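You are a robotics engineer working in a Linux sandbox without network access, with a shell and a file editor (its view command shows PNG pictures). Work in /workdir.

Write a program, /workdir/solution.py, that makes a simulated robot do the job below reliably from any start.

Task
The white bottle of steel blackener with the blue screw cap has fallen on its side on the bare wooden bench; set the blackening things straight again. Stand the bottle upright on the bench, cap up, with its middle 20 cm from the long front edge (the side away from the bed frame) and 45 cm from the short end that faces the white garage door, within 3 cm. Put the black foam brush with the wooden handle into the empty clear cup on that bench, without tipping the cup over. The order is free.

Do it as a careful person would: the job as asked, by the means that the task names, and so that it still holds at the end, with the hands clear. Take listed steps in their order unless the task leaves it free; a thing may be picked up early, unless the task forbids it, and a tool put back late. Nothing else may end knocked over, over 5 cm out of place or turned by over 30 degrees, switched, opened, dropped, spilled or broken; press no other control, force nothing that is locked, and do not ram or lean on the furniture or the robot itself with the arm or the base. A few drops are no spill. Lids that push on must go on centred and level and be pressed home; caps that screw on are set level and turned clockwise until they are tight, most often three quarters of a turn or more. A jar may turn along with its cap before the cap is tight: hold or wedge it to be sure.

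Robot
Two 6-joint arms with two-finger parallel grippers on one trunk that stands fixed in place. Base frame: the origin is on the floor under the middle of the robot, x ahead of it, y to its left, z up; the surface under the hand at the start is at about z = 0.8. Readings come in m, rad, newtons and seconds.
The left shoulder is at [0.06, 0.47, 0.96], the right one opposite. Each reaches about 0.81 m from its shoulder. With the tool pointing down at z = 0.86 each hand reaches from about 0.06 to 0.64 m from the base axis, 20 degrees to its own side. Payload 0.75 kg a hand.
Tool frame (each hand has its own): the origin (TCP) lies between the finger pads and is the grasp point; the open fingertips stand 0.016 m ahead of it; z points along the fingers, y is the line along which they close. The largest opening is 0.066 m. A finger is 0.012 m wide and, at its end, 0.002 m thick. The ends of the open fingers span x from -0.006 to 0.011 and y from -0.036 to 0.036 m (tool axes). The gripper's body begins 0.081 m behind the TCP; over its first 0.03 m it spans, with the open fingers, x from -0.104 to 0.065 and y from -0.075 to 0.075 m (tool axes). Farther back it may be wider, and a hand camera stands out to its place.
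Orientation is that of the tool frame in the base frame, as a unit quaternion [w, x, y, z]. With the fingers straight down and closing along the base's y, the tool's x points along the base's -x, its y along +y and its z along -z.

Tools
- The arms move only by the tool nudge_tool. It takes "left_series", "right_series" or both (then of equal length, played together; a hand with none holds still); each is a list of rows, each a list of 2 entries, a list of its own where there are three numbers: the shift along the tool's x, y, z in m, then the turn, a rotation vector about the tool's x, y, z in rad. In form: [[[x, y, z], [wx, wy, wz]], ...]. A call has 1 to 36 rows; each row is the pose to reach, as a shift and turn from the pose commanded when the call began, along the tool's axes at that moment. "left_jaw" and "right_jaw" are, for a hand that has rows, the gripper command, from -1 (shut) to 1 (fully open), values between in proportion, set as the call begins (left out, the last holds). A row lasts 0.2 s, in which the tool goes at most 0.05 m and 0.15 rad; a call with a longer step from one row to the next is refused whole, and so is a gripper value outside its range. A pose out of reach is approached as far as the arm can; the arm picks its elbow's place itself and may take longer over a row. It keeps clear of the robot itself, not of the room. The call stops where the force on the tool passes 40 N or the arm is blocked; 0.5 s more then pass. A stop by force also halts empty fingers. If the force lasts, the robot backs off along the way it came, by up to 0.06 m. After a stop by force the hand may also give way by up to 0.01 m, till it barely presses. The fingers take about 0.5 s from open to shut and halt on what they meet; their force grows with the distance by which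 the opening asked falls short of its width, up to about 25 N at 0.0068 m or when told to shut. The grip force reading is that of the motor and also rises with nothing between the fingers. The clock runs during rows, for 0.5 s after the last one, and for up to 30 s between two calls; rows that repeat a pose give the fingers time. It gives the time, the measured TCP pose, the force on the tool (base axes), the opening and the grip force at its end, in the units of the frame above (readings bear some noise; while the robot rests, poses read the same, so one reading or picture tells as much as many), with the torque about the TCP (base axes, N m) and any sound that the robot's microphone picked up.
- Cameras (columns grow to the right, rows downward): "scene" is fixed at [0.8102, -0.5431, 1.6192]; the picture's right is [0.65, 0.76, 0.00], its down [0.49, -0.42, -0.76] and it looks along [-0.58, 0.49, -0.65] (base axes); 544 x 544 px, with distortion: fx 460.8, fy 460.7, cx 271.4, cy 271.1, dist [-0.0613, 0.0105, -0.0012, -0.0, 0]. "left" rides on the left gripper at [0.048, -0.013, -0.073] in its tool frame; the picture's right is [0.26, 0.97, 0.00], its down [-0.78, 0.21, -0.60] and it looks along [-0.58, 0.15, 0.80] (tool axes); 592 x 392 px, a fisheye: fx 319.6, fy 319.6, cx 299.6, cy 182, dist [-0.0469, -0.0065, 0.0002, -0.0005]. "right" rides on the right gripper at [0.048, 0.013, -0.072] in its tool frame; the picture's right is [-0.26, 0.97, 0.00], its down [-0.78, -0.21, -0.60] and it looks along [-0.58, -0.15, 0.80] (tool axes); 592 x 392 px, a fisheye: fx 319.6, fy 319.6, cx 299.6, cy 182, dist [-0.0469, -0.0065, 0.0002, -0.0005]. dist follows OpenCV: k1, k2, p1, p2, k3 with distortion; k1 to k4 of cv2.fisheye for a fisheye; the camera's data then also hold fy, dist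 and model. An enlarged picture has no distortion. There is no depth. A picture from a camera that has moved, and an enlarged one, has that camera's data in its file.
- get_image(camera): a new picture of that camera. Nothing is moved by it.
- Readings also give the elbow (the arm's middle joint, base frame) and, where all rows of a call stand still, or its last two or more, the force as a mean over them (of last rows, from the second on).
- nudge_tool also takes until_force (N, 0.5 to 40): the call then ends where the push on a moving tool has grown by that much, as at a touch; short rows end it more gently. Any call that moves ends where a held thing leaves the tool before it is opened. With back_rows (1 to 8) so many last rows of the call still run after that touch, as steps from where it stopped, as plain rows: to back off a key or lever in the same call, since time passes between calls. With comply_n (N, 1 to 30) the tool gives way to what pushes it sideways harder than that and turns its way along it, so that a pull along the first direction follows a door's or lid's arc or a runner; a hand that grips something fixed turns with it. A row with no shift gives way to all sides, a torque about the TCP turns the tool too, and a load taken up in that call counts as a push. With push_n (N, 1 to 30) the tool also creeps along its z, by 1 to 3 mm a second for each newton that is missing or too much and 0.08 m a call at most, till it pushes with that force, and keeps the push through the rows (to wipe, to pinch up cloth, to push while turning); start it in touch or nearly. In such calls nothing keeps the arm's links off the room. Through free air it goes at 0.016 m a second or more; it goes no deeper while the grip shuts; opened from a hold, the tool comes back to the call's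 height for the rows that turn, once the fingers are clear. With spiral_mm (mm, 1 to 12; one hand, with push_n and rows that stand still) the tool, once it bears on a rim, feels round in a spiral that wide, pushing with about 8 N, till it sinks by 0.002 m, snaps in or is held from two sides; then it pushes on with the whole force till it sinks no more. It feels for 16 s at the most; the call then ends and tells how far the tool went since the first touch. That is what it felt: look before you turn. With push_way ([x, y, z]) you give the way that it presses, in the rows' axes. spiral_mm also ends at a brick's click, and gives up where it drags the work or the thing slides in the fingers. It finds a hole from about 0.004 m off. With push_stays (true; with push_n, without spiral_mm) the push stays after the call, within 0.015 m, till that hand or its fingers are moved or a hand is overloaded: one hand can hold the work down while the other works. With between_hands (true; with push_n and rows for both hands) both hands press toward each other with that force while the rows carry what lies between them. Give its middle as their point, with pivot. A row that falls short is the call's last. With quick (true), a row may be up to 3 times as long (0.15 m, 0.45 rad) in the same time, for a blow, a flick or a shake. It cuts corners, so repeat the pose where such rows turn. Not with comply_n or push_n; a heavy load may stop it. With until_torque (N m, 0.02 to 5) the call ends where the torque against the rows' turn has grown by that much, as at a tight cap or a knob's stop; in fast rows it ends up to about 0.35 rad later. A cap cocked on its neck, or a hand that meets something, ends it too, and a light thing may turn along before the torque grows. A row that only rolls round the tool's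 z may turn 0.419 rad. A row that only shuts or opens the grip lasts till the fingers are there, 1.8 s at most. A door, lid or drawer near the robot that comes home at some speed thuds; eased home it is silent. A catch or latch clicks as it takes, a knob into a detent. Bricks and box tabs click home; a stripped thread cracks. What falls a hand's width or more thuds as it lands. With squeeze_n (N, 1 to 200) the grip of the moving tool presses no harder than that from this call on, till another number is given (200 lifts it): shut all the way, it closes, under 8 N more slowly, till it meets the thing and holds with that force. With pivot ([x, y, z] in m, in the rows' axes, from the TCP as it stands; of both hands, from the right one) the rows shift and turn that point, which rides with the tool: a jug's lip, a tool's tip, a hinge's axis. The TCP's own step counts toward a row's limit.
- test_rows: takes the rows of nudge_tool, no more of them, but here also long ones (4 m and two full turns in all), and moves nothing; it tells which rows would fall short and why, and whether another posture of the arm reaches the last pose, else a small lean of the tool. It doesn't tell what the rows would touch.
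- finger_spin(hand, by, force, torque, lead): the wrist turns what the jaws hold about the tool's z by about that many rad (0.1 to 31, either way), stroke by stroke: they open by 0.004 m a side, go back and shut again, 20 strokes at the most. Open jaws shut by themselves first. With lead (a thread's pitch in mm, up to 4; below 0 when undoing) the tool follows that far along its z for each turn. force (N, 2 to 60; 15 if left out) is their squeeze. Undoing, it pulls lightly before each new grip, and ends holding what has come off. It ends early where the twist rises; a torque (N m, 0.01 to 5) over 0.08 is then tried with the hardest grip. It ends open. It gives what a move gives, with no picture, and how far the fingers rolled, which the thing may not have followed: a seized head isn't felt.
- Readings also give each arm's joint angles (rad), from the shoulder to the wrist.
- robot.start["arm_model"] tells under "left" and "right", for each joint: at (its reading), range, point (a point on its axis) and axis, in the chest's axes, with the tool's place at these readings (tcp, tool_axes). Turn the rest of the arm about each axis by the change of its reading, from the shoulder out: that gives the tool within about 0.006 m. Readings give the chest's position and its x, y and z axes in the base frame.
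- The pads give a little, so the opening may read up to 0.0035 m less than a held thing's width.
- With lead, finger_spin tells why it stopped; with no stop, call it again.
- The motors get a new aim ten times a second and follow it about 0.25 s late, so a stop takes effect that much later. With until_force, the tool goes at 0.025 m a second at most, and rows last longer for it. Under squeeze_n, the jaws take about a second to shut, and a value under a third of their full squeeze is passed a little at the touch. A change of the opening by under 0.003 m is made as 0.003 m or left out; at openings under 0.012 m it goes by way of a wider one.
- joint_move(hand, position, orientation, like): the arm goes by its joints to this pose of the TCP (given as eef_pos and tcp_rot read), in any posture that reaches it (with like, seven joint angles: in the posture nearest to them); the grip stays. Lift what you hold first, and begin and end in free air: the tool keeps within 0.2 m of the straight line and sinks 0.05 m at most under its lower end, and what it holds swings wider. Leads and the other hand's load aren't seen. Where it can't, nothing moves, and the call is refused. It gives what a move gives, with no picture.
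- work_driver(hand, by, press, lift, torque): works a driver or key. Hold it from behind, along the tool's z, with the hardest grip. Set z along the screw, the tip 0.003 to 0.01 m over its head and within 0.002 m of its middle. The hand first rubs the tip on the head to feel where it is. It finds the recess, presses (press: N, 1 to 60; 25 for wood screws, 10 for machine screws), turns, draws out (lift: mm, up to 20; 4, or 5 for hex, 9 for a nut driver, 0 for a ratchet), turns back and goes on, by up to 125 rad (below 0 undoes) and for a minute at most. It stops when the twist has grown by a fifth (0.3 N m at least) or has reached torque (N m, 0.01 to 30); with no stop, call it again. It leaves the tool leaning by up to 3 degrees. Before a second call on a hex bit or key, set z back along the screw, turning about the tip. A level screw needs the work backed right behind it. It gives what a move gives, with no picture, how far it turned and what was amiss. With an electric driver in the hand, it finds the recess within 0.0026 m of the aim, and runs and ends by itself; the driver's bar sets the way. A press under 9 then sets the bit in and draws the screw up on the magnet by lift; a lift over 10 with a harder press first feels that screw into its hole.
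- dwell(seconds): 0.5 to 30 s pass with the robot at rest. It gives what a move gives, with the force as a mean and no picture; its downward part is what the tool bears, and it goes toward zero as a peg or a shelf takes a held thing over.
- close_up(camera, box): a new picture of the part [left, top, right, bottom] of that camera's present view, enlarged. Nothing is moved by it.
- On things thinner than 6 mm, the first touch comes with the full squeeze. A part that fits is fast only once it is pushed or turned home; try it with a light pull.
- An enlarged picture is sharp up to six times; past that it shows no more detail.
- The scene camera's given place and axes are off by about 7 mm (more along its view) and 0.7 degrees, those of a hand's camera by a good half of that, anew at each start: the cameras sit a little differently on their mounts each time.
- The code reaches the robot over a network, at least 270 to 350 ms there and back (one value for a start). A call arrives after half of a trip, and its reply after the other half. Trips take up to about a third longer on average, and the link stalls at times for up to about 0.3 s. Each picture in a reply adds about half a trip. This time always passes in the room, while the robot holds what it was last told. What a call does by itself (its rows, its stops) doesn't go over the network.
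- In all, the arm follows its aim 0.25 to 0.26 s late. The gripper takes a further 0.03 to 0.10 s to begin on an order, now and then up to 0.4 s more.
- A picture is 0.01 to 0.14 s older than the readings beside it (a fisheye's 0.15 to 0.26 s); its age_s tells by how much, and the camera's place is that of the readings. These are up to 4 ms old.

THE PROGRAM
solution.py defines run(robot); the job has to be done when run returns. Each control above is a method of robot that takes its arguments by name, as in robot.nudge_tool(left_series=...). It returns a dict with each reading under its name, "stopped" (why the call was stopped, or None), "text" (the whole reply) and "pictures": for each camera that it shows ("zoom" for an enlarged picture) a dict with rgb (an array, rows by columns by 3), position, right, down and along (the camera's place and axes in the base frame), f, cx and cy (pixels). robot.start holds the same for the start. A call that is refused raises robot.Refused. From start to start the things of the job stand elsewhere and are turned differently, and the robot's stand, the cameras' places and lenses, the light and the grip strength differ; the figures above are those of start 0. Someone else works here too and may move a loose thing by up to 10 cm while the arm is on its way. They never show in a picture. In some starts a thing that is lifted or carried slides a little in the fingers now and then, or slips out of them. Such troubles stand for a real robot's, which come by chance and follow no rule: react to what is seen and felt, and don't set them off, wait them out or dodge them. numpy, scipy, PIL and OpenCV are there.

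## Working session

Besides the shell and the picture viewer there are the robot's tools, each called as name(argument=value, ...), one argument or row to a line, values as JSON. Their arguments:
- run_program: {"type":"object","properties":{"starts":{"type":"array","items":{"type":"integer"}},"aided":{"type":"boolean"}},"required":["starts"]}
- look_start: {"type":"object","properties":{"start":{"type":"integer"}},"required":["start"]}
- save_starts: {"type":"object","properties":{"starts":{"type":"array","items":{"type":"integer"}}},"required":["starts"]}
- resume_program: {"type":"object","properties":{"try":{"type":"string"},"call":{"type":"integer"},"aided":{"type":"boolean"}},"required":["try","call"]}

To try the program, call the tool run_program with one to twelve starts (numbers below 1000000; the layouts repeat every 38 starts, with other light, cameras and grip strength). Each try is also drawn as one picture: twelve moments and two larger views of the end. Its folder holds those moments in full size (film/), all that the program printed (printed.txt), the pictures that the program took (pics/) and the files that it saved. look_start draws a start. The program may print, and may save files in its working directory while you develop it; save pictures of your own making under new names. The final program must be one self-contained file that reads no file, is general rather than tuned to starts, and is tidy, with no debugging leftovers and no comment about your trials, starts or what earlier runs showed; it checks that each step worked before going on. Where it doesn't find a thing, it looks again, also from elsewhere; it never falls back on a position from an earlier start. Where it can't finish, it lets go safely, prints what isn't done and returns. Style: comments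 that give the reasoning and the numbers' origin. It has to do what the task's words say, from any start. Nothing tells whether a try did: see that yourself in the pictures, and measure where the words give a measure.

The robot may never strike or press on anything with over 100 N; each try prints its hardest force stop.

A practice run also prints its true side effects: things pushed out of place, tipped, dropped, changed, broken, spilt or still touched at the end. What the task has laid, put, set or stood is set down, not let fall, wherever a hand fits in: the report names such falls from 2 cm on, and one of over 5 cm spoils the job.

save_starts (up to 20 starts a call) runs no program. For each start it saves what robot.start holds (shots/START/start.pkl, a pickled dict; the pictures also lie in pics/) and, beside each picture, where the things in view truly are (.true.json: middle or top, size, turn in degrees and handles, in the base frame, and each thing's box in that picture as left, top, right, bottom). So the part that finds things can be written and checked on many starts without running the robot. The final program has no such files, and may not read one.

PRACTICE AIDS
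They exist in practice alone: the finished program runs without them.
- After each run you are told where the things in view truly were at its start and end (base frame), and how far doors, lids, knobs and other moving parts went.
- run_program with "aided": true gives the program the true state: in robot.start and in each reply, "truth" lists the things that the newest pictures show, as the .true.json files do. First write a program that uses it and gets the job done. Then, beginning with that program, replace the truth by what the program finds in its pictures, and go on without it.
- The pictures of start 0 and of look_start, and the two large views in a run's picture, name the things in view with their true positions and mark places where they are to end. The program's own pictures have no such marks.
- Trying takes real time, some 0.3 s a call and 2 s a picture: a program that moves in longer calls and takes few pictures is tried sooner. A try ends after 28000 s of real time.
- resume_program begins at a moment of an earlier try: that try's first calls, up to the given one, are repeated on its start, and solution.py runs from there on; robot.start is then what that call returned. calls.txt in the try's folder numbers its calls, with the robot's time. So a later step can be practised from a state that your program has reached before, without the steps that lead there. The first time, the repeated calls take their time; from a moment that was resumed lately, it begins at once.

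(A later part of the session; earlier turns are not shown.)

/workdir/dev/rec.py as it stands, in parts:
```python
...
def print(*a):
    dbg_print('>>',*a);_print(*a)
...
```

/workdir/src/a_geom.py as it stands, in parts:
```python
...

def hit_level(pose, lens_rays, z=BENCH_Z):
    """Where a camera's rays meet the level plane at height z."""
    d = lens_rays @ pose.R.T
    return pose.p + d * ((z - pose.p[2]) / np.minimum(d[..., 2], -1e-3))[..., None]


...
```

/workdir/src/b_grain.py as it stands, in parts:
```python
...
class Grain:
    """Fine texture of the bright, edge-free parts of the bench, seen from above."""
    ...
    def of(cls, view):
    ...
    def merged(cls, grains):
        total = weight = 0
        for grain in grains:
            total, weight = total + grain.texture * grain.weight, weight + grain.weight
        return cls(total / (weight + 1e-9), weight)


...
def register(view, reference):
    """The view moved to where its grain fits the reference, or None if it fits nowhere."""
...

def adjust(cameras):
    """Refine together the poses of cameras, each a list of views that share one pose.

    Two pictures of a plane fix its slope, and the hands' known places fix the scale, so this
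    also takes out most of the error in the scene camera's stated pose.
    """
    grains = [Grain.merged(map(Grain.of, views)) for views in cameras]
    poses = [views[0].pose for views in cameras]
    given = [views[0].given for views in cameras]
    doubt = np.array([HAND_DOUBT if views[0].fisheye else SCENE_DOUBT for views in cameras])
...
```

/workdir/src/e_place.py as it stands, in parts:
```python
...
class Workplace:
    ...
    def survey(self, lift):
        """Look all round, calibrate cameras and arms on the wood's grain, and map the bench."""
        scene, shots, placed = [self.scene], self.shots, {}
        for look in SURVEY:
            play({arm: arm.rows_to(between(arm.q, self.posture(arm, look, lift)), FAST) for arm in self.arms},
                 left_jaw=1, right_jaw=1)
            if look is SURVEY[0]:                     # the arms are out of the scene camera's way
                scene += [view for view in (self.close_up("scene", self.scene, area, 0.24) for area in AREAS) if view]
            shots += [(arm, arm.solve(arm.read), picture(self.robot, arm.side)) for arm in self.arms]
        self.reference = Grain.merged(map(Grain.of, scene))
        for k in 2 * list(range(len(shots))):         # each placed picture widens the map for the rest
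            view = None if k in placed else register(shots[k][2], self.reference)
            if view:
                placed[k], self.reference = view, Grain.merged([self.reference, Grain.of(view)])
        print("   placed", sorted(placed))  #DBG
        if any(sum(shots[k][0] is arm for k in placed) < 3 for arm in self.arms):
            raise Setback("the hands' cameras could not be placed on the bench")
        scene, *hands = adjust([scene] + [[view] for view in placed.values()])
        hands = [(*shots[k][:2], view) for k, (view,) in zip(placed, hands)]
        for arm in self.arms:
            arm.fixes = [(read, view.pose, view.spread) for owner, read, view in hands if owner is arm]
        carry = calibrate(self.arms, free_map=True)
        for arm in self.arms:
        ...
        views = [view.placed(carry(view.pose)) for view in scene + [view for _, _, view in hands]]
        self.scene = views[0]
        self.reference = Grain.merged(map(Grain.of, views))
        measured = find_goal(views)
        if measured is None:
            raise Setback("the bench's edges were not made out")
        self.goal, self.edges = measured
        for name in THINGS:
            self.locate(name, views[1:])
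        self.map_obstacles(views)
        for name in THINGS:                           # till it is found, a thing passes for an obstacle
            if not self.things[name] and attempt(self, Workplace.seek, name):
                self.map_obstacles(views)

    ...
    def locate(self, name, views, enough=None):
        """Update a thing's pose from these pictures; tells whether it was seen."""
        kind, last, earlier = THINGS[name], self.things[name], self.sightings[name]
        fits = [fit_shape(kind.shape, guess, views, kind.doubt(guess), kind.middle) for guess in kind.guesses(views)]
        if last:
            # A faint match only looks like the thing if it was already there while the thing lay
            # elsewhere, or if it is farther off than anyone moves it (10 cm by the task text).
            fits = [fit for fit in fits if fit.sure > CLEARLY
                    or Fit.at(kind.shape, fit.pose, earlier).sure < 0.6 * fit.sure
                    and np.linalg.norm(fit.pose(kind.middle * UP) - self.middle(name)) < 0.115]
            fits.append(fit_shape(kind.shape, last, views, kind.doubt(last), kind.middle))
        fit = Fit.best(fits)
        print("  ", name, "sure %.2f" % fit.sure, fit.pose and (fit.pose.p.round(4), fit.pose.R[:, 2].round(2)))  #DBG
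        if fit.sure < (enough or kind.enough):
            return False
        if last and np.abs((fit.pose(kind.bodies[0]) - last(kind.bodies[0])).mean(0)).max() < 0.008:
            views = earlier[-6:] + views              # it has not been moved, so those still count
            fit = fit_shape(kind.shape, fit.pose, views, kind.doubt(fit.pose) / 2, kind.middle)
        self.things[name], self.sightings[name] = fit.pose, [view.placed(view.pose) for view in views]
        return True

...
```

```bash
cd /workdir && python - <<'EOF'
def sub(fn,a,b,n=1):
    s=open(fn).read();assert s.count(a)==n,(fn,a,s.count(a));open(fn,'w').write(s.replace(a,b))
p='src/e_place.py'
s=open(p).read()
i=s.index("        self.reference = Grain.merged(map(Grain.of, scene))");j=s.index('        print("   placed"')
s=s[:i]+"        placed = register_all([view for _, _, view in shots], scene)\n"+s[j:]
open(p,'w').write(s)
sub(p,"scene, shots, placed = [self.scene], self.shots, {}","scene, shots = [self.scene], self.shots")
sub('src/b_grain.py','''def adjust(cameras):
''','''def register_all(views, anchors):
    """Those of the views that can be placed on the anchors' grain, by their index."""
    grains, placed = [Grain.of(view) for view in anchors], {}
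    for k in 2 * list(range(len(views))):         # each placed picture widens the map for the rest
        view = None if k in placed else register(views[k], Grain.merged(grains))
        if view:
            placed[k] = view
            grains.append(Grain.of(view))
    return placed


def adjust(cameras):
''')
sub('dev/mem.py',' colours ',' colour_map register_all ')
EOF
export OMP_NUM_THREADS=1 OPENBLAS_NUM_THREADS=1
(python dev/mem.py runs/037_start13 t > /tmp/a.txt 2>&1 &) ; python dev/mem.py runs/037_start7001 n; for i in $(seq 80); do pgrep -f "python dev/mem.py runs/037_start13 t$" >/dev/null || break; sleep 5; done; cat /tmp/a.txt
```

```text
Setback: the brush has been moved
Done: the bottle stands on its place and the brush is in the cup.
runs/037_start7001 calls 150 worst diff 0 maxrss 339 rss [96, 104, 278, 278, 278, 275, 275, 275, 275, 275] cpu 73
```

```bash
ps aux | grep mem.py | head -3; sleep 60; cat /tmp/a.txt
```

```text
agent     4348  0.0  0.0   4320  2676 ?        S    09:28   0:00 grep mem.py
```

```bash
while kill -0 4326 2>/dev/null; do sleep 3; done; cat /tmp/a.txt
```

```text
Setback: the robot stopped: stopped in row 8 (left hand): the held thing left the tool; the commanded pose is now the measured one
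Setback: the robot stopped: stopped in row 9 (left hand): the held thing left the tool; the commanded pose is now the measured one
Setback: the brush has been moved
Done: the bottle stands on its place and the brush is in the cup.
runs/037_start13 calls 253 worst diff 0 maxrss 323 rss [96, 249, 249, 249, 249, 247, 247, 247, 247, 247] cpu 185
  carve            peak  172 own   74 before   97
  survey           peak  172 own  170 before    2
  distance_field   peak  139 own   41 before   98
  register         peak  129 own   54 before   84
  register_all     peak  129 own  118 before   11
  colour_map       peak  125 own   24 before  125
  spots            peak  123 own   38 before   86
  locate           peak  123 own   49 before   86
  likeness_maps    peak  119 own   26 before  108
  look             peak  113 own   52 before   67
  seek             peak  113 own   60 before   55
  adjust           peak   95 own   84 before   11
  fit_held         peak   88 own   27 before   61
  route            peak   75 own   20 before   68
  watch            peak   74 own   21 before   67
  calibrate        peak   69 own    0 before   69
  hazard           peak   59 own    7 before   58
  insertions       peak   59 own    1 before   58
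  find_goal        peak   58 own   41 before   17
  brush_grasps     peak   50 own    8 before   42
  plan_brush       peak   50 own    8 before   42
  plan_bottle      peak   47 own    6 before   41
```

```bash
cd /workdir && python - <<'EOF'
def sub(fn,a,b,n=1):
    s=open(fn).read();assert s.count(a)==n,(fn,a,s.count(a));open(fn,'w').write(s.replace(a,b))
p='src/e_place.py'
sub(p,"fit.pose, [view.placed(view.pose) for view in views]","fit.pose, bare(views)")
sub(p,"self.locate(name, views[1:])","self.locate(name, bare(views[1:]))")
sub('src/a_geom.py','''def hit_level(''','''def bare(views):
    """Copies of views with no colour maps yet; keeping every map that was made would take some 300 MB."""
    return [view.placed(view.pose) for view in views]


def hit_level(''')
EOF
export OMP_NUM_THREADS=1 OPENBLAS_NUM_THREADS=1
run(){ for r in "$@"; do python dev/mem.py runs/$r n 2>&1 | tail -1; done; }
run 037_start13 037_start18 037_start29 > /tmp/a.txt & run 037_start7001 037_start33 037_start7 > /tmp/b.txt; wait; cat /tmp/a.txt /tmp/b.txt
sh dev/final.sh; cp solution.py dev/final_v4.py; md5sum solution.py; awk 'length>120' solution.py | wc -l; python -m pyflakes solution.py 2>&1 | head; diff dev/final_v3.py solution.py
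```

```text
runs/037_start13 calls 253 worst diff 0 maxrss 236 rss [96, 183, 201, 201, 186, 166, 173, 211, 219, 220] cpu 105
runs/037_start18 calls 230 worst diff 0 maxrss 261 rss [96, 191, 205, 199, 199, 210, 220, 226, 226, 215] cpu 102
runs/037_start29 calls 166 worst diff 0 maxrss 245 rss [96, 105, 184, 171, 153, 193, 162, 195, 224, 210] cpu 82
runs/037_start7001 calls 150 worst diff 0 maxrss 256 rss [96, 104, 189, 204, 213, 210, 210, 210, 212, 224] cpu 72
runs/037_start33 calls 125 worst diff 0 maxrss 241 rss [96, 103, 197, 197, 197, 197, 200, 200, 212, 241] cpu 66
runs/037_start7 calls 197 worst diff 0 maxrss 254 rss [96, 194, 203, 203, 203, 166, 203, 191, 199, 214] cpu 84
7a50f9684d15079f08cbb7ffb432f74d  solution.py
0
python3.13: No module named pyflakes
127c127,128
<         self.maps = {}                 # colour maps, made when first needed
---
>         self.maps = {}                 # colour maps of about 1 MB each, made when first needed
>         self.wood = None               # the bench's colour in this picture
140a142
>         """A copy with this pose and without the maps."""
142c144
<         view.pose = pose
---
>         view.pose, view.maps = pose, {}
201a204,208
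> def bare(views):
>     """Copies of views with no colour maps yet; keeping every map that was made would take some 300 MB."""
>     return [view.placed(view.pose) for view in views]
> 
> 
269c276,279
<         self.known = (weight > 0).astype(np.float32)
---
> 
>     @property
>     def known(self):
>         return (self.weight > 0).astype(np.float32)
298,299c308,311
<         weight = sum(g.weight for g in grains)
<         return cls(sum(g.texture * g.weight for g in grains) / (weight + 1e-9), weight)
---
>         total = weight = 0
>         for grain in grains:
>             total, weight = total + grain.texture * grain.weight, weight + grain.weight
>         return cls(total / (weight + 1e-9), weight)
306,308c318,320
<     known = np.pad(reference.known, reach)
<     filled = cv2.blur(grain.known, (PATCH, PATCH))
<     stride = half if grain.known.sum() > 25 * PATCH ** 2 else half * 2 // 3
---
>     known, mask = np.pad(reference.known, reach), grain.known
>     filled = cv2.blur(mask, (PATCH, PATCH))
>     stride = half if mask.sum() > 25 * PATCH ** 2 else half * 2 // 3
317c329
<             t, m = grain.texture[own], grain.known[own]
---
>             t, m = grain.texture[own], mask[own]
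326c338
<     return np.array(centres).reshape(-1, 2), np.array(maps, np.float32)
---
>     return np.array(centres).reshape(-1, 2), maps
428a441,451
> def register_all(views, anchors):
>     """Those of the views that can be placed on the anchors' grain, by their index."""
>     grains, placed = [Grain.of(view) for view in anchors], {}
>     for k in 2 * list(range(len(views))):         # each placed picture widens the map for the rest
>         view = None if k in placed else register(views[k], Grain.merged(grains))
>         if view:
>             placed[k] = view
>             grains.append(Grain.of(view))
>     return placed
> 
> 
435c458
<     grains = [Grain.merged([Grain.of(v) for v in views]) for views in cameras]
---
>     grains = [Grain.merged(map(Grain.of, views)) for views in cameras]
696,697c719,720
< def colours(view):
<     """Maps of what each pixel looks like, judged against the wood in the same picture.
---
> def colour_map(view, colour):
>     """How much each pixel looks like this colour, judged against the wood in the same picture.
702,703c725,726
<     if view.maps:
<         return view.maps
---
>     if colour in view.maps:
>         return view.maps[colour]
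705,711c728,735
<     pixels = view.project(cell_to_point(np.stack(np.mgrid[30:500:4, 100:1030:4], -1)))
<     top = sample(rgb, pixels[view.contains(pixels, 2)]) if view.contains(pixels, 2).any() else rgb.reshape(-1, 3)
<     top = top[top.sum(1) >= 0.7 * np.percentile(top.sum(1), 90)]
<     top = top[top[:, 2] / top[:, 0] <= np.percentile(top[:, 2] / top[:, 0], 60)]      # leaves the bottle out
<     top = np.median(top, axis=0)
<     rgb /= top
<     light, tint = rgb.mean(2), np.log(rgb[..., 2] / rgb[..., 0])
---
>     if view.wood is None:
>         pixels = view.project(cell_to_point(np.stack(np.mgrid[30:500:4, 100:1030:4], -1)))
>         top = sample(rgb, pixels[view.contains(pixels, 2)]) if view.contains(pixels, 2).any() else rgb.reshape(-1, 3)
>         top = top[top.sum(1) >= 0.7 * np.percentile(top.sum(1), 90)]
>         top = top[top[:, 2] / top[:, 0] <= np.percentile(top[:, 2] / top[:, 0], 60)]      # leaves the bottle out
>         view.wood = np.median(top, axis=0)
>     r, g, b = (channel / level for channel, level in zip(cv2.split(rgb), view.wood))
>     light, tint = (r + g + b) / 3, np.log(b / r)
713,714c737,738
<     shade = 0.5 + 0.3 * ramp(top[1], 235, 255)
<     wood = (ramp(np.abs(tint + 0.02), 0.17, 0.11) * ramp(light, shade, shade + 0.12)).astype(np.float32)
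---
>     shade = 0.5 + 0.3 * ramp(view.wood[1], 235, 255)
>     wood = ramp(np.abs(tint + 0.02), 0.17, 0.11) * ramp(light, shade, shade + 0.12)
716c740
<     view.maps.update(
---
>     view.maps[colour] = dict(
723,725c747,749
<         rim=np.log(np.maximum(rgb[..., 2], 0.6)) / 0.2,
<         dowel=np.where(wood > 0.1, (np.log(light) - 0.5 * tint) / 0.12, np.nan).astype(np.float32))
<     return view.maps
---
>         rim=np.log(np.maximum(b, 0.6)) / 0.2,
>         dowel=np.where(wood > 0.1, (np.log(light) - 0.5 * tint) / 0.12, np.nan))[colour].astype(np.float32)
>     return view.maps[colour]
757c781
<     values = np.moveaxis(sample(colours(view)[colour], pixels), -2, 0)
---
>     values = np.moveaxis(sample(colour_map(view, colour), pixels), -2, 0)
854c878
<         image = colours(view)[colour]
---
>         image = colour_map(view, colour)
961c985
<         wood, seen = wood + weight * from_above(view, colours(view)["wood"])[0], seen + weight
---
>         wood, seen = wood + weight * from_above(view, colour_map(view, "wood"))[0], seen + weight
988,992c1012,1013
< STAND_FRONT, STAND_TOP = 0.19, 0.84                           # the robot's own platform
< 
< 
< def voxel_points():
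<     return GRID_ORIGIN + np.stack(np.mgrid[:GRID[0], :GRID[1], :GRID[2]], -1) * VOXEL
---
> FLOOR = GRID_ORIGIN + np.stack(np.mgrid[:GRID[0], :GRID[1], :1], -1) * VOXEL      # the lowest voxels' middles
> STAND_FRONT, STAND_LAYERS = 0.19, 3                           # the robot's own platform, up to z = 0.84
1015,1017c1036,1037
<     points = voxel_points()
<     cells = on_bench(points[..., 0, :], 0.01, 0.62)           # as far in as the arms reach
<     points = points[cells][:, :32]                            # as high as the looks from above can tell
---
>     cells = on_bench(FLOOR[:, :, 0], 0.01, 0.62)              # as far in as the arms reach
>     points = FLOOR[cells] + np.outer(np.arange(32) * VOXEL, UP)       # as high as the looks from above can tell
1025c1045
<         wood = sample(cv2.erode(colours(view)["wood"], disc(1)), pixels)
---
>         wood = sample(cv2.erode(colour_map(view, "wood"), disc(1)), pixels)
1027c1047
<         covered.append(says & (sample(cv2.dilate(colours(view)["wood"], disc(1)), pixels) < 0.3))
---
>         covered.append(says & (sample(cv2.dilate(colour_map(view, "wood"), disc(1)), pixels) < 0.3))
1058,1059c1078
<     points = voxel_points()
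<     solid = (np.arange(GRID[2]) < heights[..., None]) | ((points[..., 0] < STAND_FRONT) & (points[..., 2] < STAND_TOP))
---
>     solid = np.arange(GRID[2]) < np.maximum(heights[..., None], STAND_LAYERS * (FLOOR[..., 0] < STAND_FRONT))
1141c1160
<         scene, shots, placed = [self.scene], self.shots, {}
---
>         scene, shots = [self.scene], self.shots
1148,1153c1167
<         grains = [Grain.of(view) for view in scene]
<         for k in 2 * list(range(len(shots))):         # each placed picture widens the map for the rest
<             view = None if k in placed else register(shots[k][2], Grain.merged(grains))
<             if view:
<                 placed[k] = view
<                 grains.append(Grain.of(view))
---
>         placed = register_all([view for _, _, view in shots], scene)
1167c1181
<         self.reference = Grain.merged([Grain.of(view) for view in views])
---
>         self.reference = Grain.merged(map(Grain.of, views))
1173c1187
<             self.locate(name, views[1:])
---
>             self.locate(name, bare(views[1:]))
1218c1232
<         self.things[name], self.sightings[name] = fit.pose, views
---
>         self.things[name], self.sightings[name] = fit.pose, bare(views)
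```

run_program(
  starts=[8021,8022,8023,8024,8025,8026,8027,8028,8029,8030,8031,8032],
  aided=false,
)

```text
start 8021: the program ran to its end; ended at 329 s after 155 calls; force stops 0; side effects: none; picture: runs/041_start8021/film.png
truly, at the start (base frame, m): blackener bottle middle [0.523, 0.167, 0.835], turned 1.0 degrees; bare bench top top [0.705, 0.085, 0.8], turned -90.0 degrees; foam brush middle [0.377, -0.05, 0.808], turned 121.0 degrees; mixing cup middle [0.462, -0.214, 0.862], turned -105.0 degrees
truly, at the end (base frame, m): blackener bottle middle [0.499, 0.304, 0.884], turned -93.0 degrees; bare bench top top [0.705, 0.085, 0.8], turned -90.0 degrees; foam brush middle [0.481, -0.233, 0.887], turned 142.0 degrees; mixing cup middle [0.462, -0.214, 0.862], turned -105.0 degrees; bottle cap middle [0.499, 0.304, 0.963], turned -93.0 degrees
Done: the bottle stands on its place and the brush is in the cup.

start 8022: the program ran to its end; ended at 463 s after 217 calls; force stops 0; side effects: none; picture: runs/041_start8022/film.png
truly, at the start (base frame, m): blackener bottle middle [0.573, 0.117, 0.835], turned 1.0 degrees; bare bench top top [0.755, 0.035, 0.8], turned -90.0 degrees; foam brush middle [0.417, -0.235, 0.808], turned -119.0 degrees; mixing cup middle [0.56, -0.256, 0.862], turned 162.0 degrees
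truly, at the end (base frame, m): blackener bottle middle [0.557, 0.244, 0.884], turned -129.0 degrees; bare bench top top [0.755, 0.035, 0.8], turned -90.0 degrees; foam brush middle [0.567, -0.229, 0.888], turned -105.0 degrees; mixing cup middle [0.56, -0.256, 0.862], turned 162.0 degrees; bottle cap middle [0.557, 0.244, 0.963], turned -129.0 degrees
Setback: the robot stopped: stopped in row 8 (left hand): the held thing left the tool; the commanded pose is now the measured one
Setback: the brush has been moved
Done: the bottle stands on its place and the brush is in the cup.

start 8023: the program ran to its end; ended at 324 s after 157 calls; force stops 0; side effects: none; picture: runs/041_start8023/film.png
truly, at the start (base frame, m): blackener bottle middle [0.573, 0.167, 0.835], turned 1.0 degrees; bare bench top top [0.755, 0.085, 0.8], turned -90.0 degrees; foam brush middle [0.42, -0.132, 0.808], turned 68.0 degrees; mixing cup middle [0.559, -0.206, 0.862], turned 98.0 degrees
truly, at the end (base frame, m): blackener bottle middle [0.552, 0.297, 0.884], turned -108.0 degrees; bare bench top top [0.755, 0.085, 0.8], turned -90.0 degrees; foam brush middle [0.586, -0.215, 0.888], turned 168.0 degrees; mixing cup middle [0.559, -0.206, 0.862], turned 98.0 degrees; bottle cap middle [0.552, 0.297, 0.963], turned -108.0 degrees
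Setback: the robot stopped: stopped in row 6 (right hand): the held thing left the tool; the commanded pose is now the measured one
Done: the bottle stands on its place and the brush is in the cup.

start 8024: the program ran to its end; ended at 278 s after 133 calls; force stops 0; side effects: none; picture: runs/041_start8024/film.png
truly, at the start (base frame, m): blackener bottle middle [0.523, 0.167, 0.835], turned 1.0 degrees; foam brush middle [0.349, -0.101, 0.808], turned 117.0 degrees; mixing cup middle [0.492, -0.252, 0.862], turned -174.0 degrees; bottle cap middle [0.523, 0.246, 0.835], turned 1.0 degrees
truly, at the end (base frame, m): blackener bottle middle [0.508, 0.291, 0.884], turned -92.0 degrees; foam brush middle [0.516, -0.262, 0.887], turned 144.0 degrees; mixing cup middle [0.492, -0.252, 0.862], turned -174.0 degrees; bottle cap middle [0.508, 0.291, 0.963], turned -92.0 degrees
Done: the bottle stands on its place and the brush is in the cup.

start 8025: the program ran to its end; ended at 351 s after 166 calls; force stops 0; side effects: none; picture: runs/041_start8025/film.png
truly, at the start (base frame, m): blackener bottle middle [0.523, 0.167, 0.835], turned 1.0 degrees; bare bench top top [0.705, 0.085, 0.8], turned -90.0 degrees; foam brush middle [0.412, -0.211, 0.808], turned -98.0 degrees; mixing cup middle [0.535, -0.135, 0.862], turned -90.0 degrees
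truly, at the end (base frame, m): blackener bottle middle [0.502, 0.298, 0.884], turned -92.0 degrees; bare bench top top [0.705, 0.085, 0.8], turned -90.0 degrees; foam brush middle [0.54, -0.107, 0.888], turned -100.0 degrees; mixing cup middle [0.535, -0.135, 0.862], turned -90.0 degrees; bottle cap middle [0.502, 0.298, 0.963], turned -92.0 degrees
Done: the bottle stands on its place and the brush is in the cup.

start 8026: the program ran to its end; ended at 264 s after 120 calls; force stops 0; side effects: none; picture: runs/041_start8026/film.png
truly, at the start (base frame, m): blackener bottle middle [0.473, 0.167, 0.835], turned 1.0 degrees; foam brush middle [0.325, -0.231, 0.808], turned -96.0 degrees; mixing cup middle [0.458, -0.201, 0.862], turned -168.0 degrees; bottle cap middle [0.473, 0.246, 0.835], turned 1.0 degrees; hammer-in insert middle [0.58, -0.45, 0.819], turned -83.0 degrees; hammer-in insert middle [0.57, -0.37, 0.819], turned -102.0 degrees
truly, at the end (base frame, m): blackener bottle middle [0.455, 0.3, 0.884], turned -92.0 degrees; foam brush middle [0.481, -0.217, 0.888], turned 153.0 degrees; mixing cup middle [0.458, -0.201, 0.862], turned -167.0 degrees; bottle cap middle [0.455, 0.3, 0.963], turned -92.0 degrees; hammer-in insert middle [0.58, -0.45, 0.819], turned -83.0 degrees; hammer-in insert middle [0.57, -0.37, 0.819], turned -102.0 degrees
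Done: the bottle stands on its place and the brush is in the cup.

start 8027: the program ran to its end; ended at 293 s after 133 calls; force stops 0; side effects: none; picture: runs/041_start8027/film.png
truly, at the start (base frame, m): blackener bottle middle [0.523, 0.066, 0.835], turned 1.0 degrees; bare bench top top [0.705, -0.015, 0.8], turned -90.0 degrees; foam brush middle [0.372, -0.13, 0.808], turned 75.0 degrees; mixing cup middle [0.519, -0.216, 0.862], turned -84.0 degrees; steel centre leg middle [0.515, -0.095, 0.9], turned -90.0 degrees
truly, at the end (base frame, m): blackener bottle middle [0.507, 0.196, 0.884], turned -127.0 degrees; bare bench top top [0.705, -0.015, 0.8], turned -90.0 degrees; foam brush middle [0.545, -0.214, 0.887], turned 177.0 degrees; mixing cup middle [0.519, -0.216, 0.862], turned -84.0 degrees; bottle cap middle [0.507, 0.196, 0.963], turned -127.0 degrees
Done: the bottle stands on its place and the brush is in the cup.

start 8028: the program ran to its end; ended at 269 s after 121 calls; force stops 0; side effects: none; picture: runs/041_start8028/film.png
truly, at the start (base frame, m): blackener bottle middle [0.523, 0.117, 0.835], turned 1.0 degrees; foam brush middle [0.36, -0.272, 0.808], turned 56.0 degrees; mixing cup middle [0.535, -0.185, 0.862], turned -90.0 degrees
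truly, at the end (base frame, m): blackener bottle middle [0.504, 0.246, 0.884], turned -106.0 degrees; bare bench top top [0.705, 0.035, 0.8], turned -90.0 degrees; foam brush middle [0.548, -0.16, 0.887], turned -112.0 degrees; mixing cup middle [0.535, -0.185, 0.862], turned -90.0 degrees; bottle cap middle [0.504, 0.246, 0.963], turned -106.0 degrees
Done: the bottle stands on its place and the brush is in the cup.

start 8029: the program ran to its end; ended at 316 s after 152 calls; force stops 0; side effects: none; picture: runs/041_start8029/film.png
truly, at the start (base frame, m): blackener bottle middle [0.523, 0.117, 0.835], turned 1.0 degrees; bare bench top top [0.705, 0.035, 0.8], turned -90.0 degrees; foam brush middle [0.376, -0.089, 0.808], turned 110.0 degrees; mixing cup middle [0.498, -0.198, 0.862], turned 86.0 degrees
truly, at the end (base frame, m): blackener bottle middle [0.506, 0.244, 0.884], turned -106.0 degrees; bare bench top top [0.705, 0.035, 0.8], turned -90.0 degrees; foam brush middle [0.503, -0.17, 0.888], turned -99.0 degrees; mixing cup middle [0.498, -0.198, 0.862], turned 86.0 degrees; bottle cap middle [0.506, 0.244, 0.963], turned -106.0 degrees
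Done: the bottle stands on its place and the brush is in the cup.

start 8030: the program ran to its end; ended at 274 s after 126 calls; force stops 0; side effects: none; picture: runs/041_start8030/film.png
truly, at the start (base frame, m): blackener bottle middle [0.523, 0.116, 0.835], turned 1.0 degrees; bare bench top top [0.705, 0.035, 0.8], turned -90.0 degrees; foam brush middle [0.352, -0.16, 0.808], turned -85.0 degrees; mixing cup middle [0.507, -0.207, 0.862], turned 105.0 degrees; steel centre leg middle [0.515, -0.045, 0.9], turned -90.0 degrees
truly, at the end (base frame, m): blackener bottle middle [0.504, 0.25, 0.884], turned -106.0 degrees; bare bench top top [0.705, 0.035, 0.8], turned -90.0 degrees; foam brush middle [0.507, -0.18, 0.887], turned -85.0 degrees; mixing cup middle [0.507, -0.207, 0.862], turned 105.0 degrees; bottle cap middle [0.504, 0.25, 0.963], turned -106.0 degrees
Done: the bottle stands on its place and the brush is in the cup.

start 8031: the program ran to its end; ended at 347 s after 162 calls; force stops 0; side effects: none; picture: runs/041_start8031/film.png
truly, at the start (base frame, m): blackener bottle middle [0.523, 0.167, 0.835], turned 1.0 degrees; bare bench top top [0.705, 0.085, 0.8], turned -90.0 degrees; foam brush middle [0.358, -0.013, 0.808], turned -119.0 degrees; mixing cup middle [0.506, -0.219, 0.862], turned -82.0 degrees
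truly, at the end (base frame, m): blackener bottle middle [0.503, 0.299, 0.884], turned -92.0 degrees; foam brush middle [0.531, -0.231, 0.888], turned 156.0 degrees; mixing cup middle [0.506, -0.219, 0.862], turned -82.0 degrees; bottle cap middle [0.503, 0.299, 0.963], turned -92.0 degrees
Done: the bottle stands on its place and the brush is in the cup.

start 8032: the program ran to its end; ended at 287 s after 125 calls; force stops 0; side effects: none; picture: runs/041_start8032/film.png
truly, at the start (base frame, m): blackener bottle middle [0.473, 0.217, 0.835], turned 1.0 degrees; foam brush middle [0.35, -0.001, 0.808], turned 102.0 degrees; mixing cup middle [0.46, -0.137, 0.862], turned -178.0 degrees; levelling foot middle [0.64, 0.13, 1.017], turned -90.0 degrees; steel centre leg middle [0.465, 0.055, 0.9], turned -90.0 degrees; hammer-in insert middle [0.64, 0.13, 0.991], turned -90.0 degrees; bottle cap middle [0.473, 0.296, 0.835], turned 1.0 degrees; hammer-in insert middle [0.58, -0.4, 0.819], turned -83.0 degrees
truly, at the end (base frame, m): blackener bottle middle [0.453, 0.35, 0.884], turned -76.0 degrees; bare bench top top [0.655, 0.135, 0.8], turned -90.0 degrees; foam brush middle [0.485, -0.149, 0.887], turned 154.0 degrees; mixing cup middle [0.46, -0.137, 0.862], turned -178.0 degrees; bottle cap middle [0.453, 0.35, 0.963], turned -76.0 degrees; hammer-in insert middle [0.58, -0.4, 0.819], turned -83.0 degrees
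Done: the bottle stands on its place and the brush is in the cup.
```

View /workdir/dev/ends041.png

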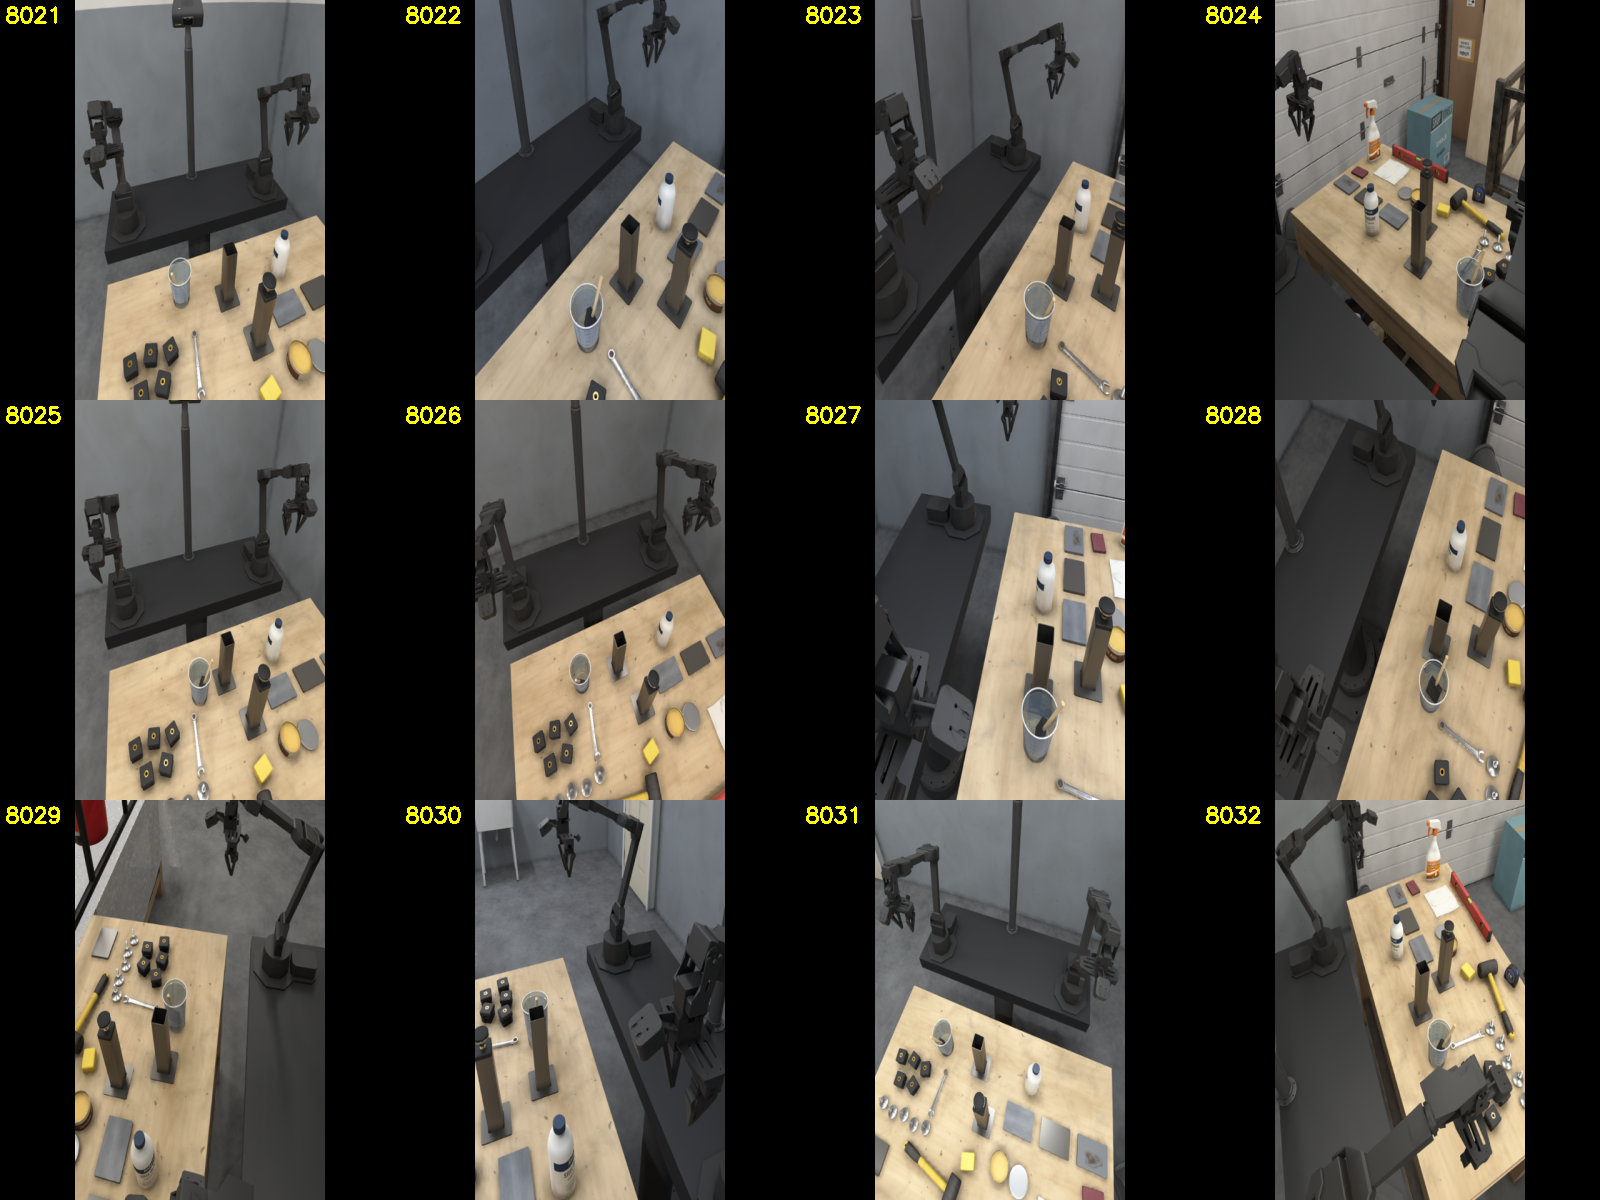

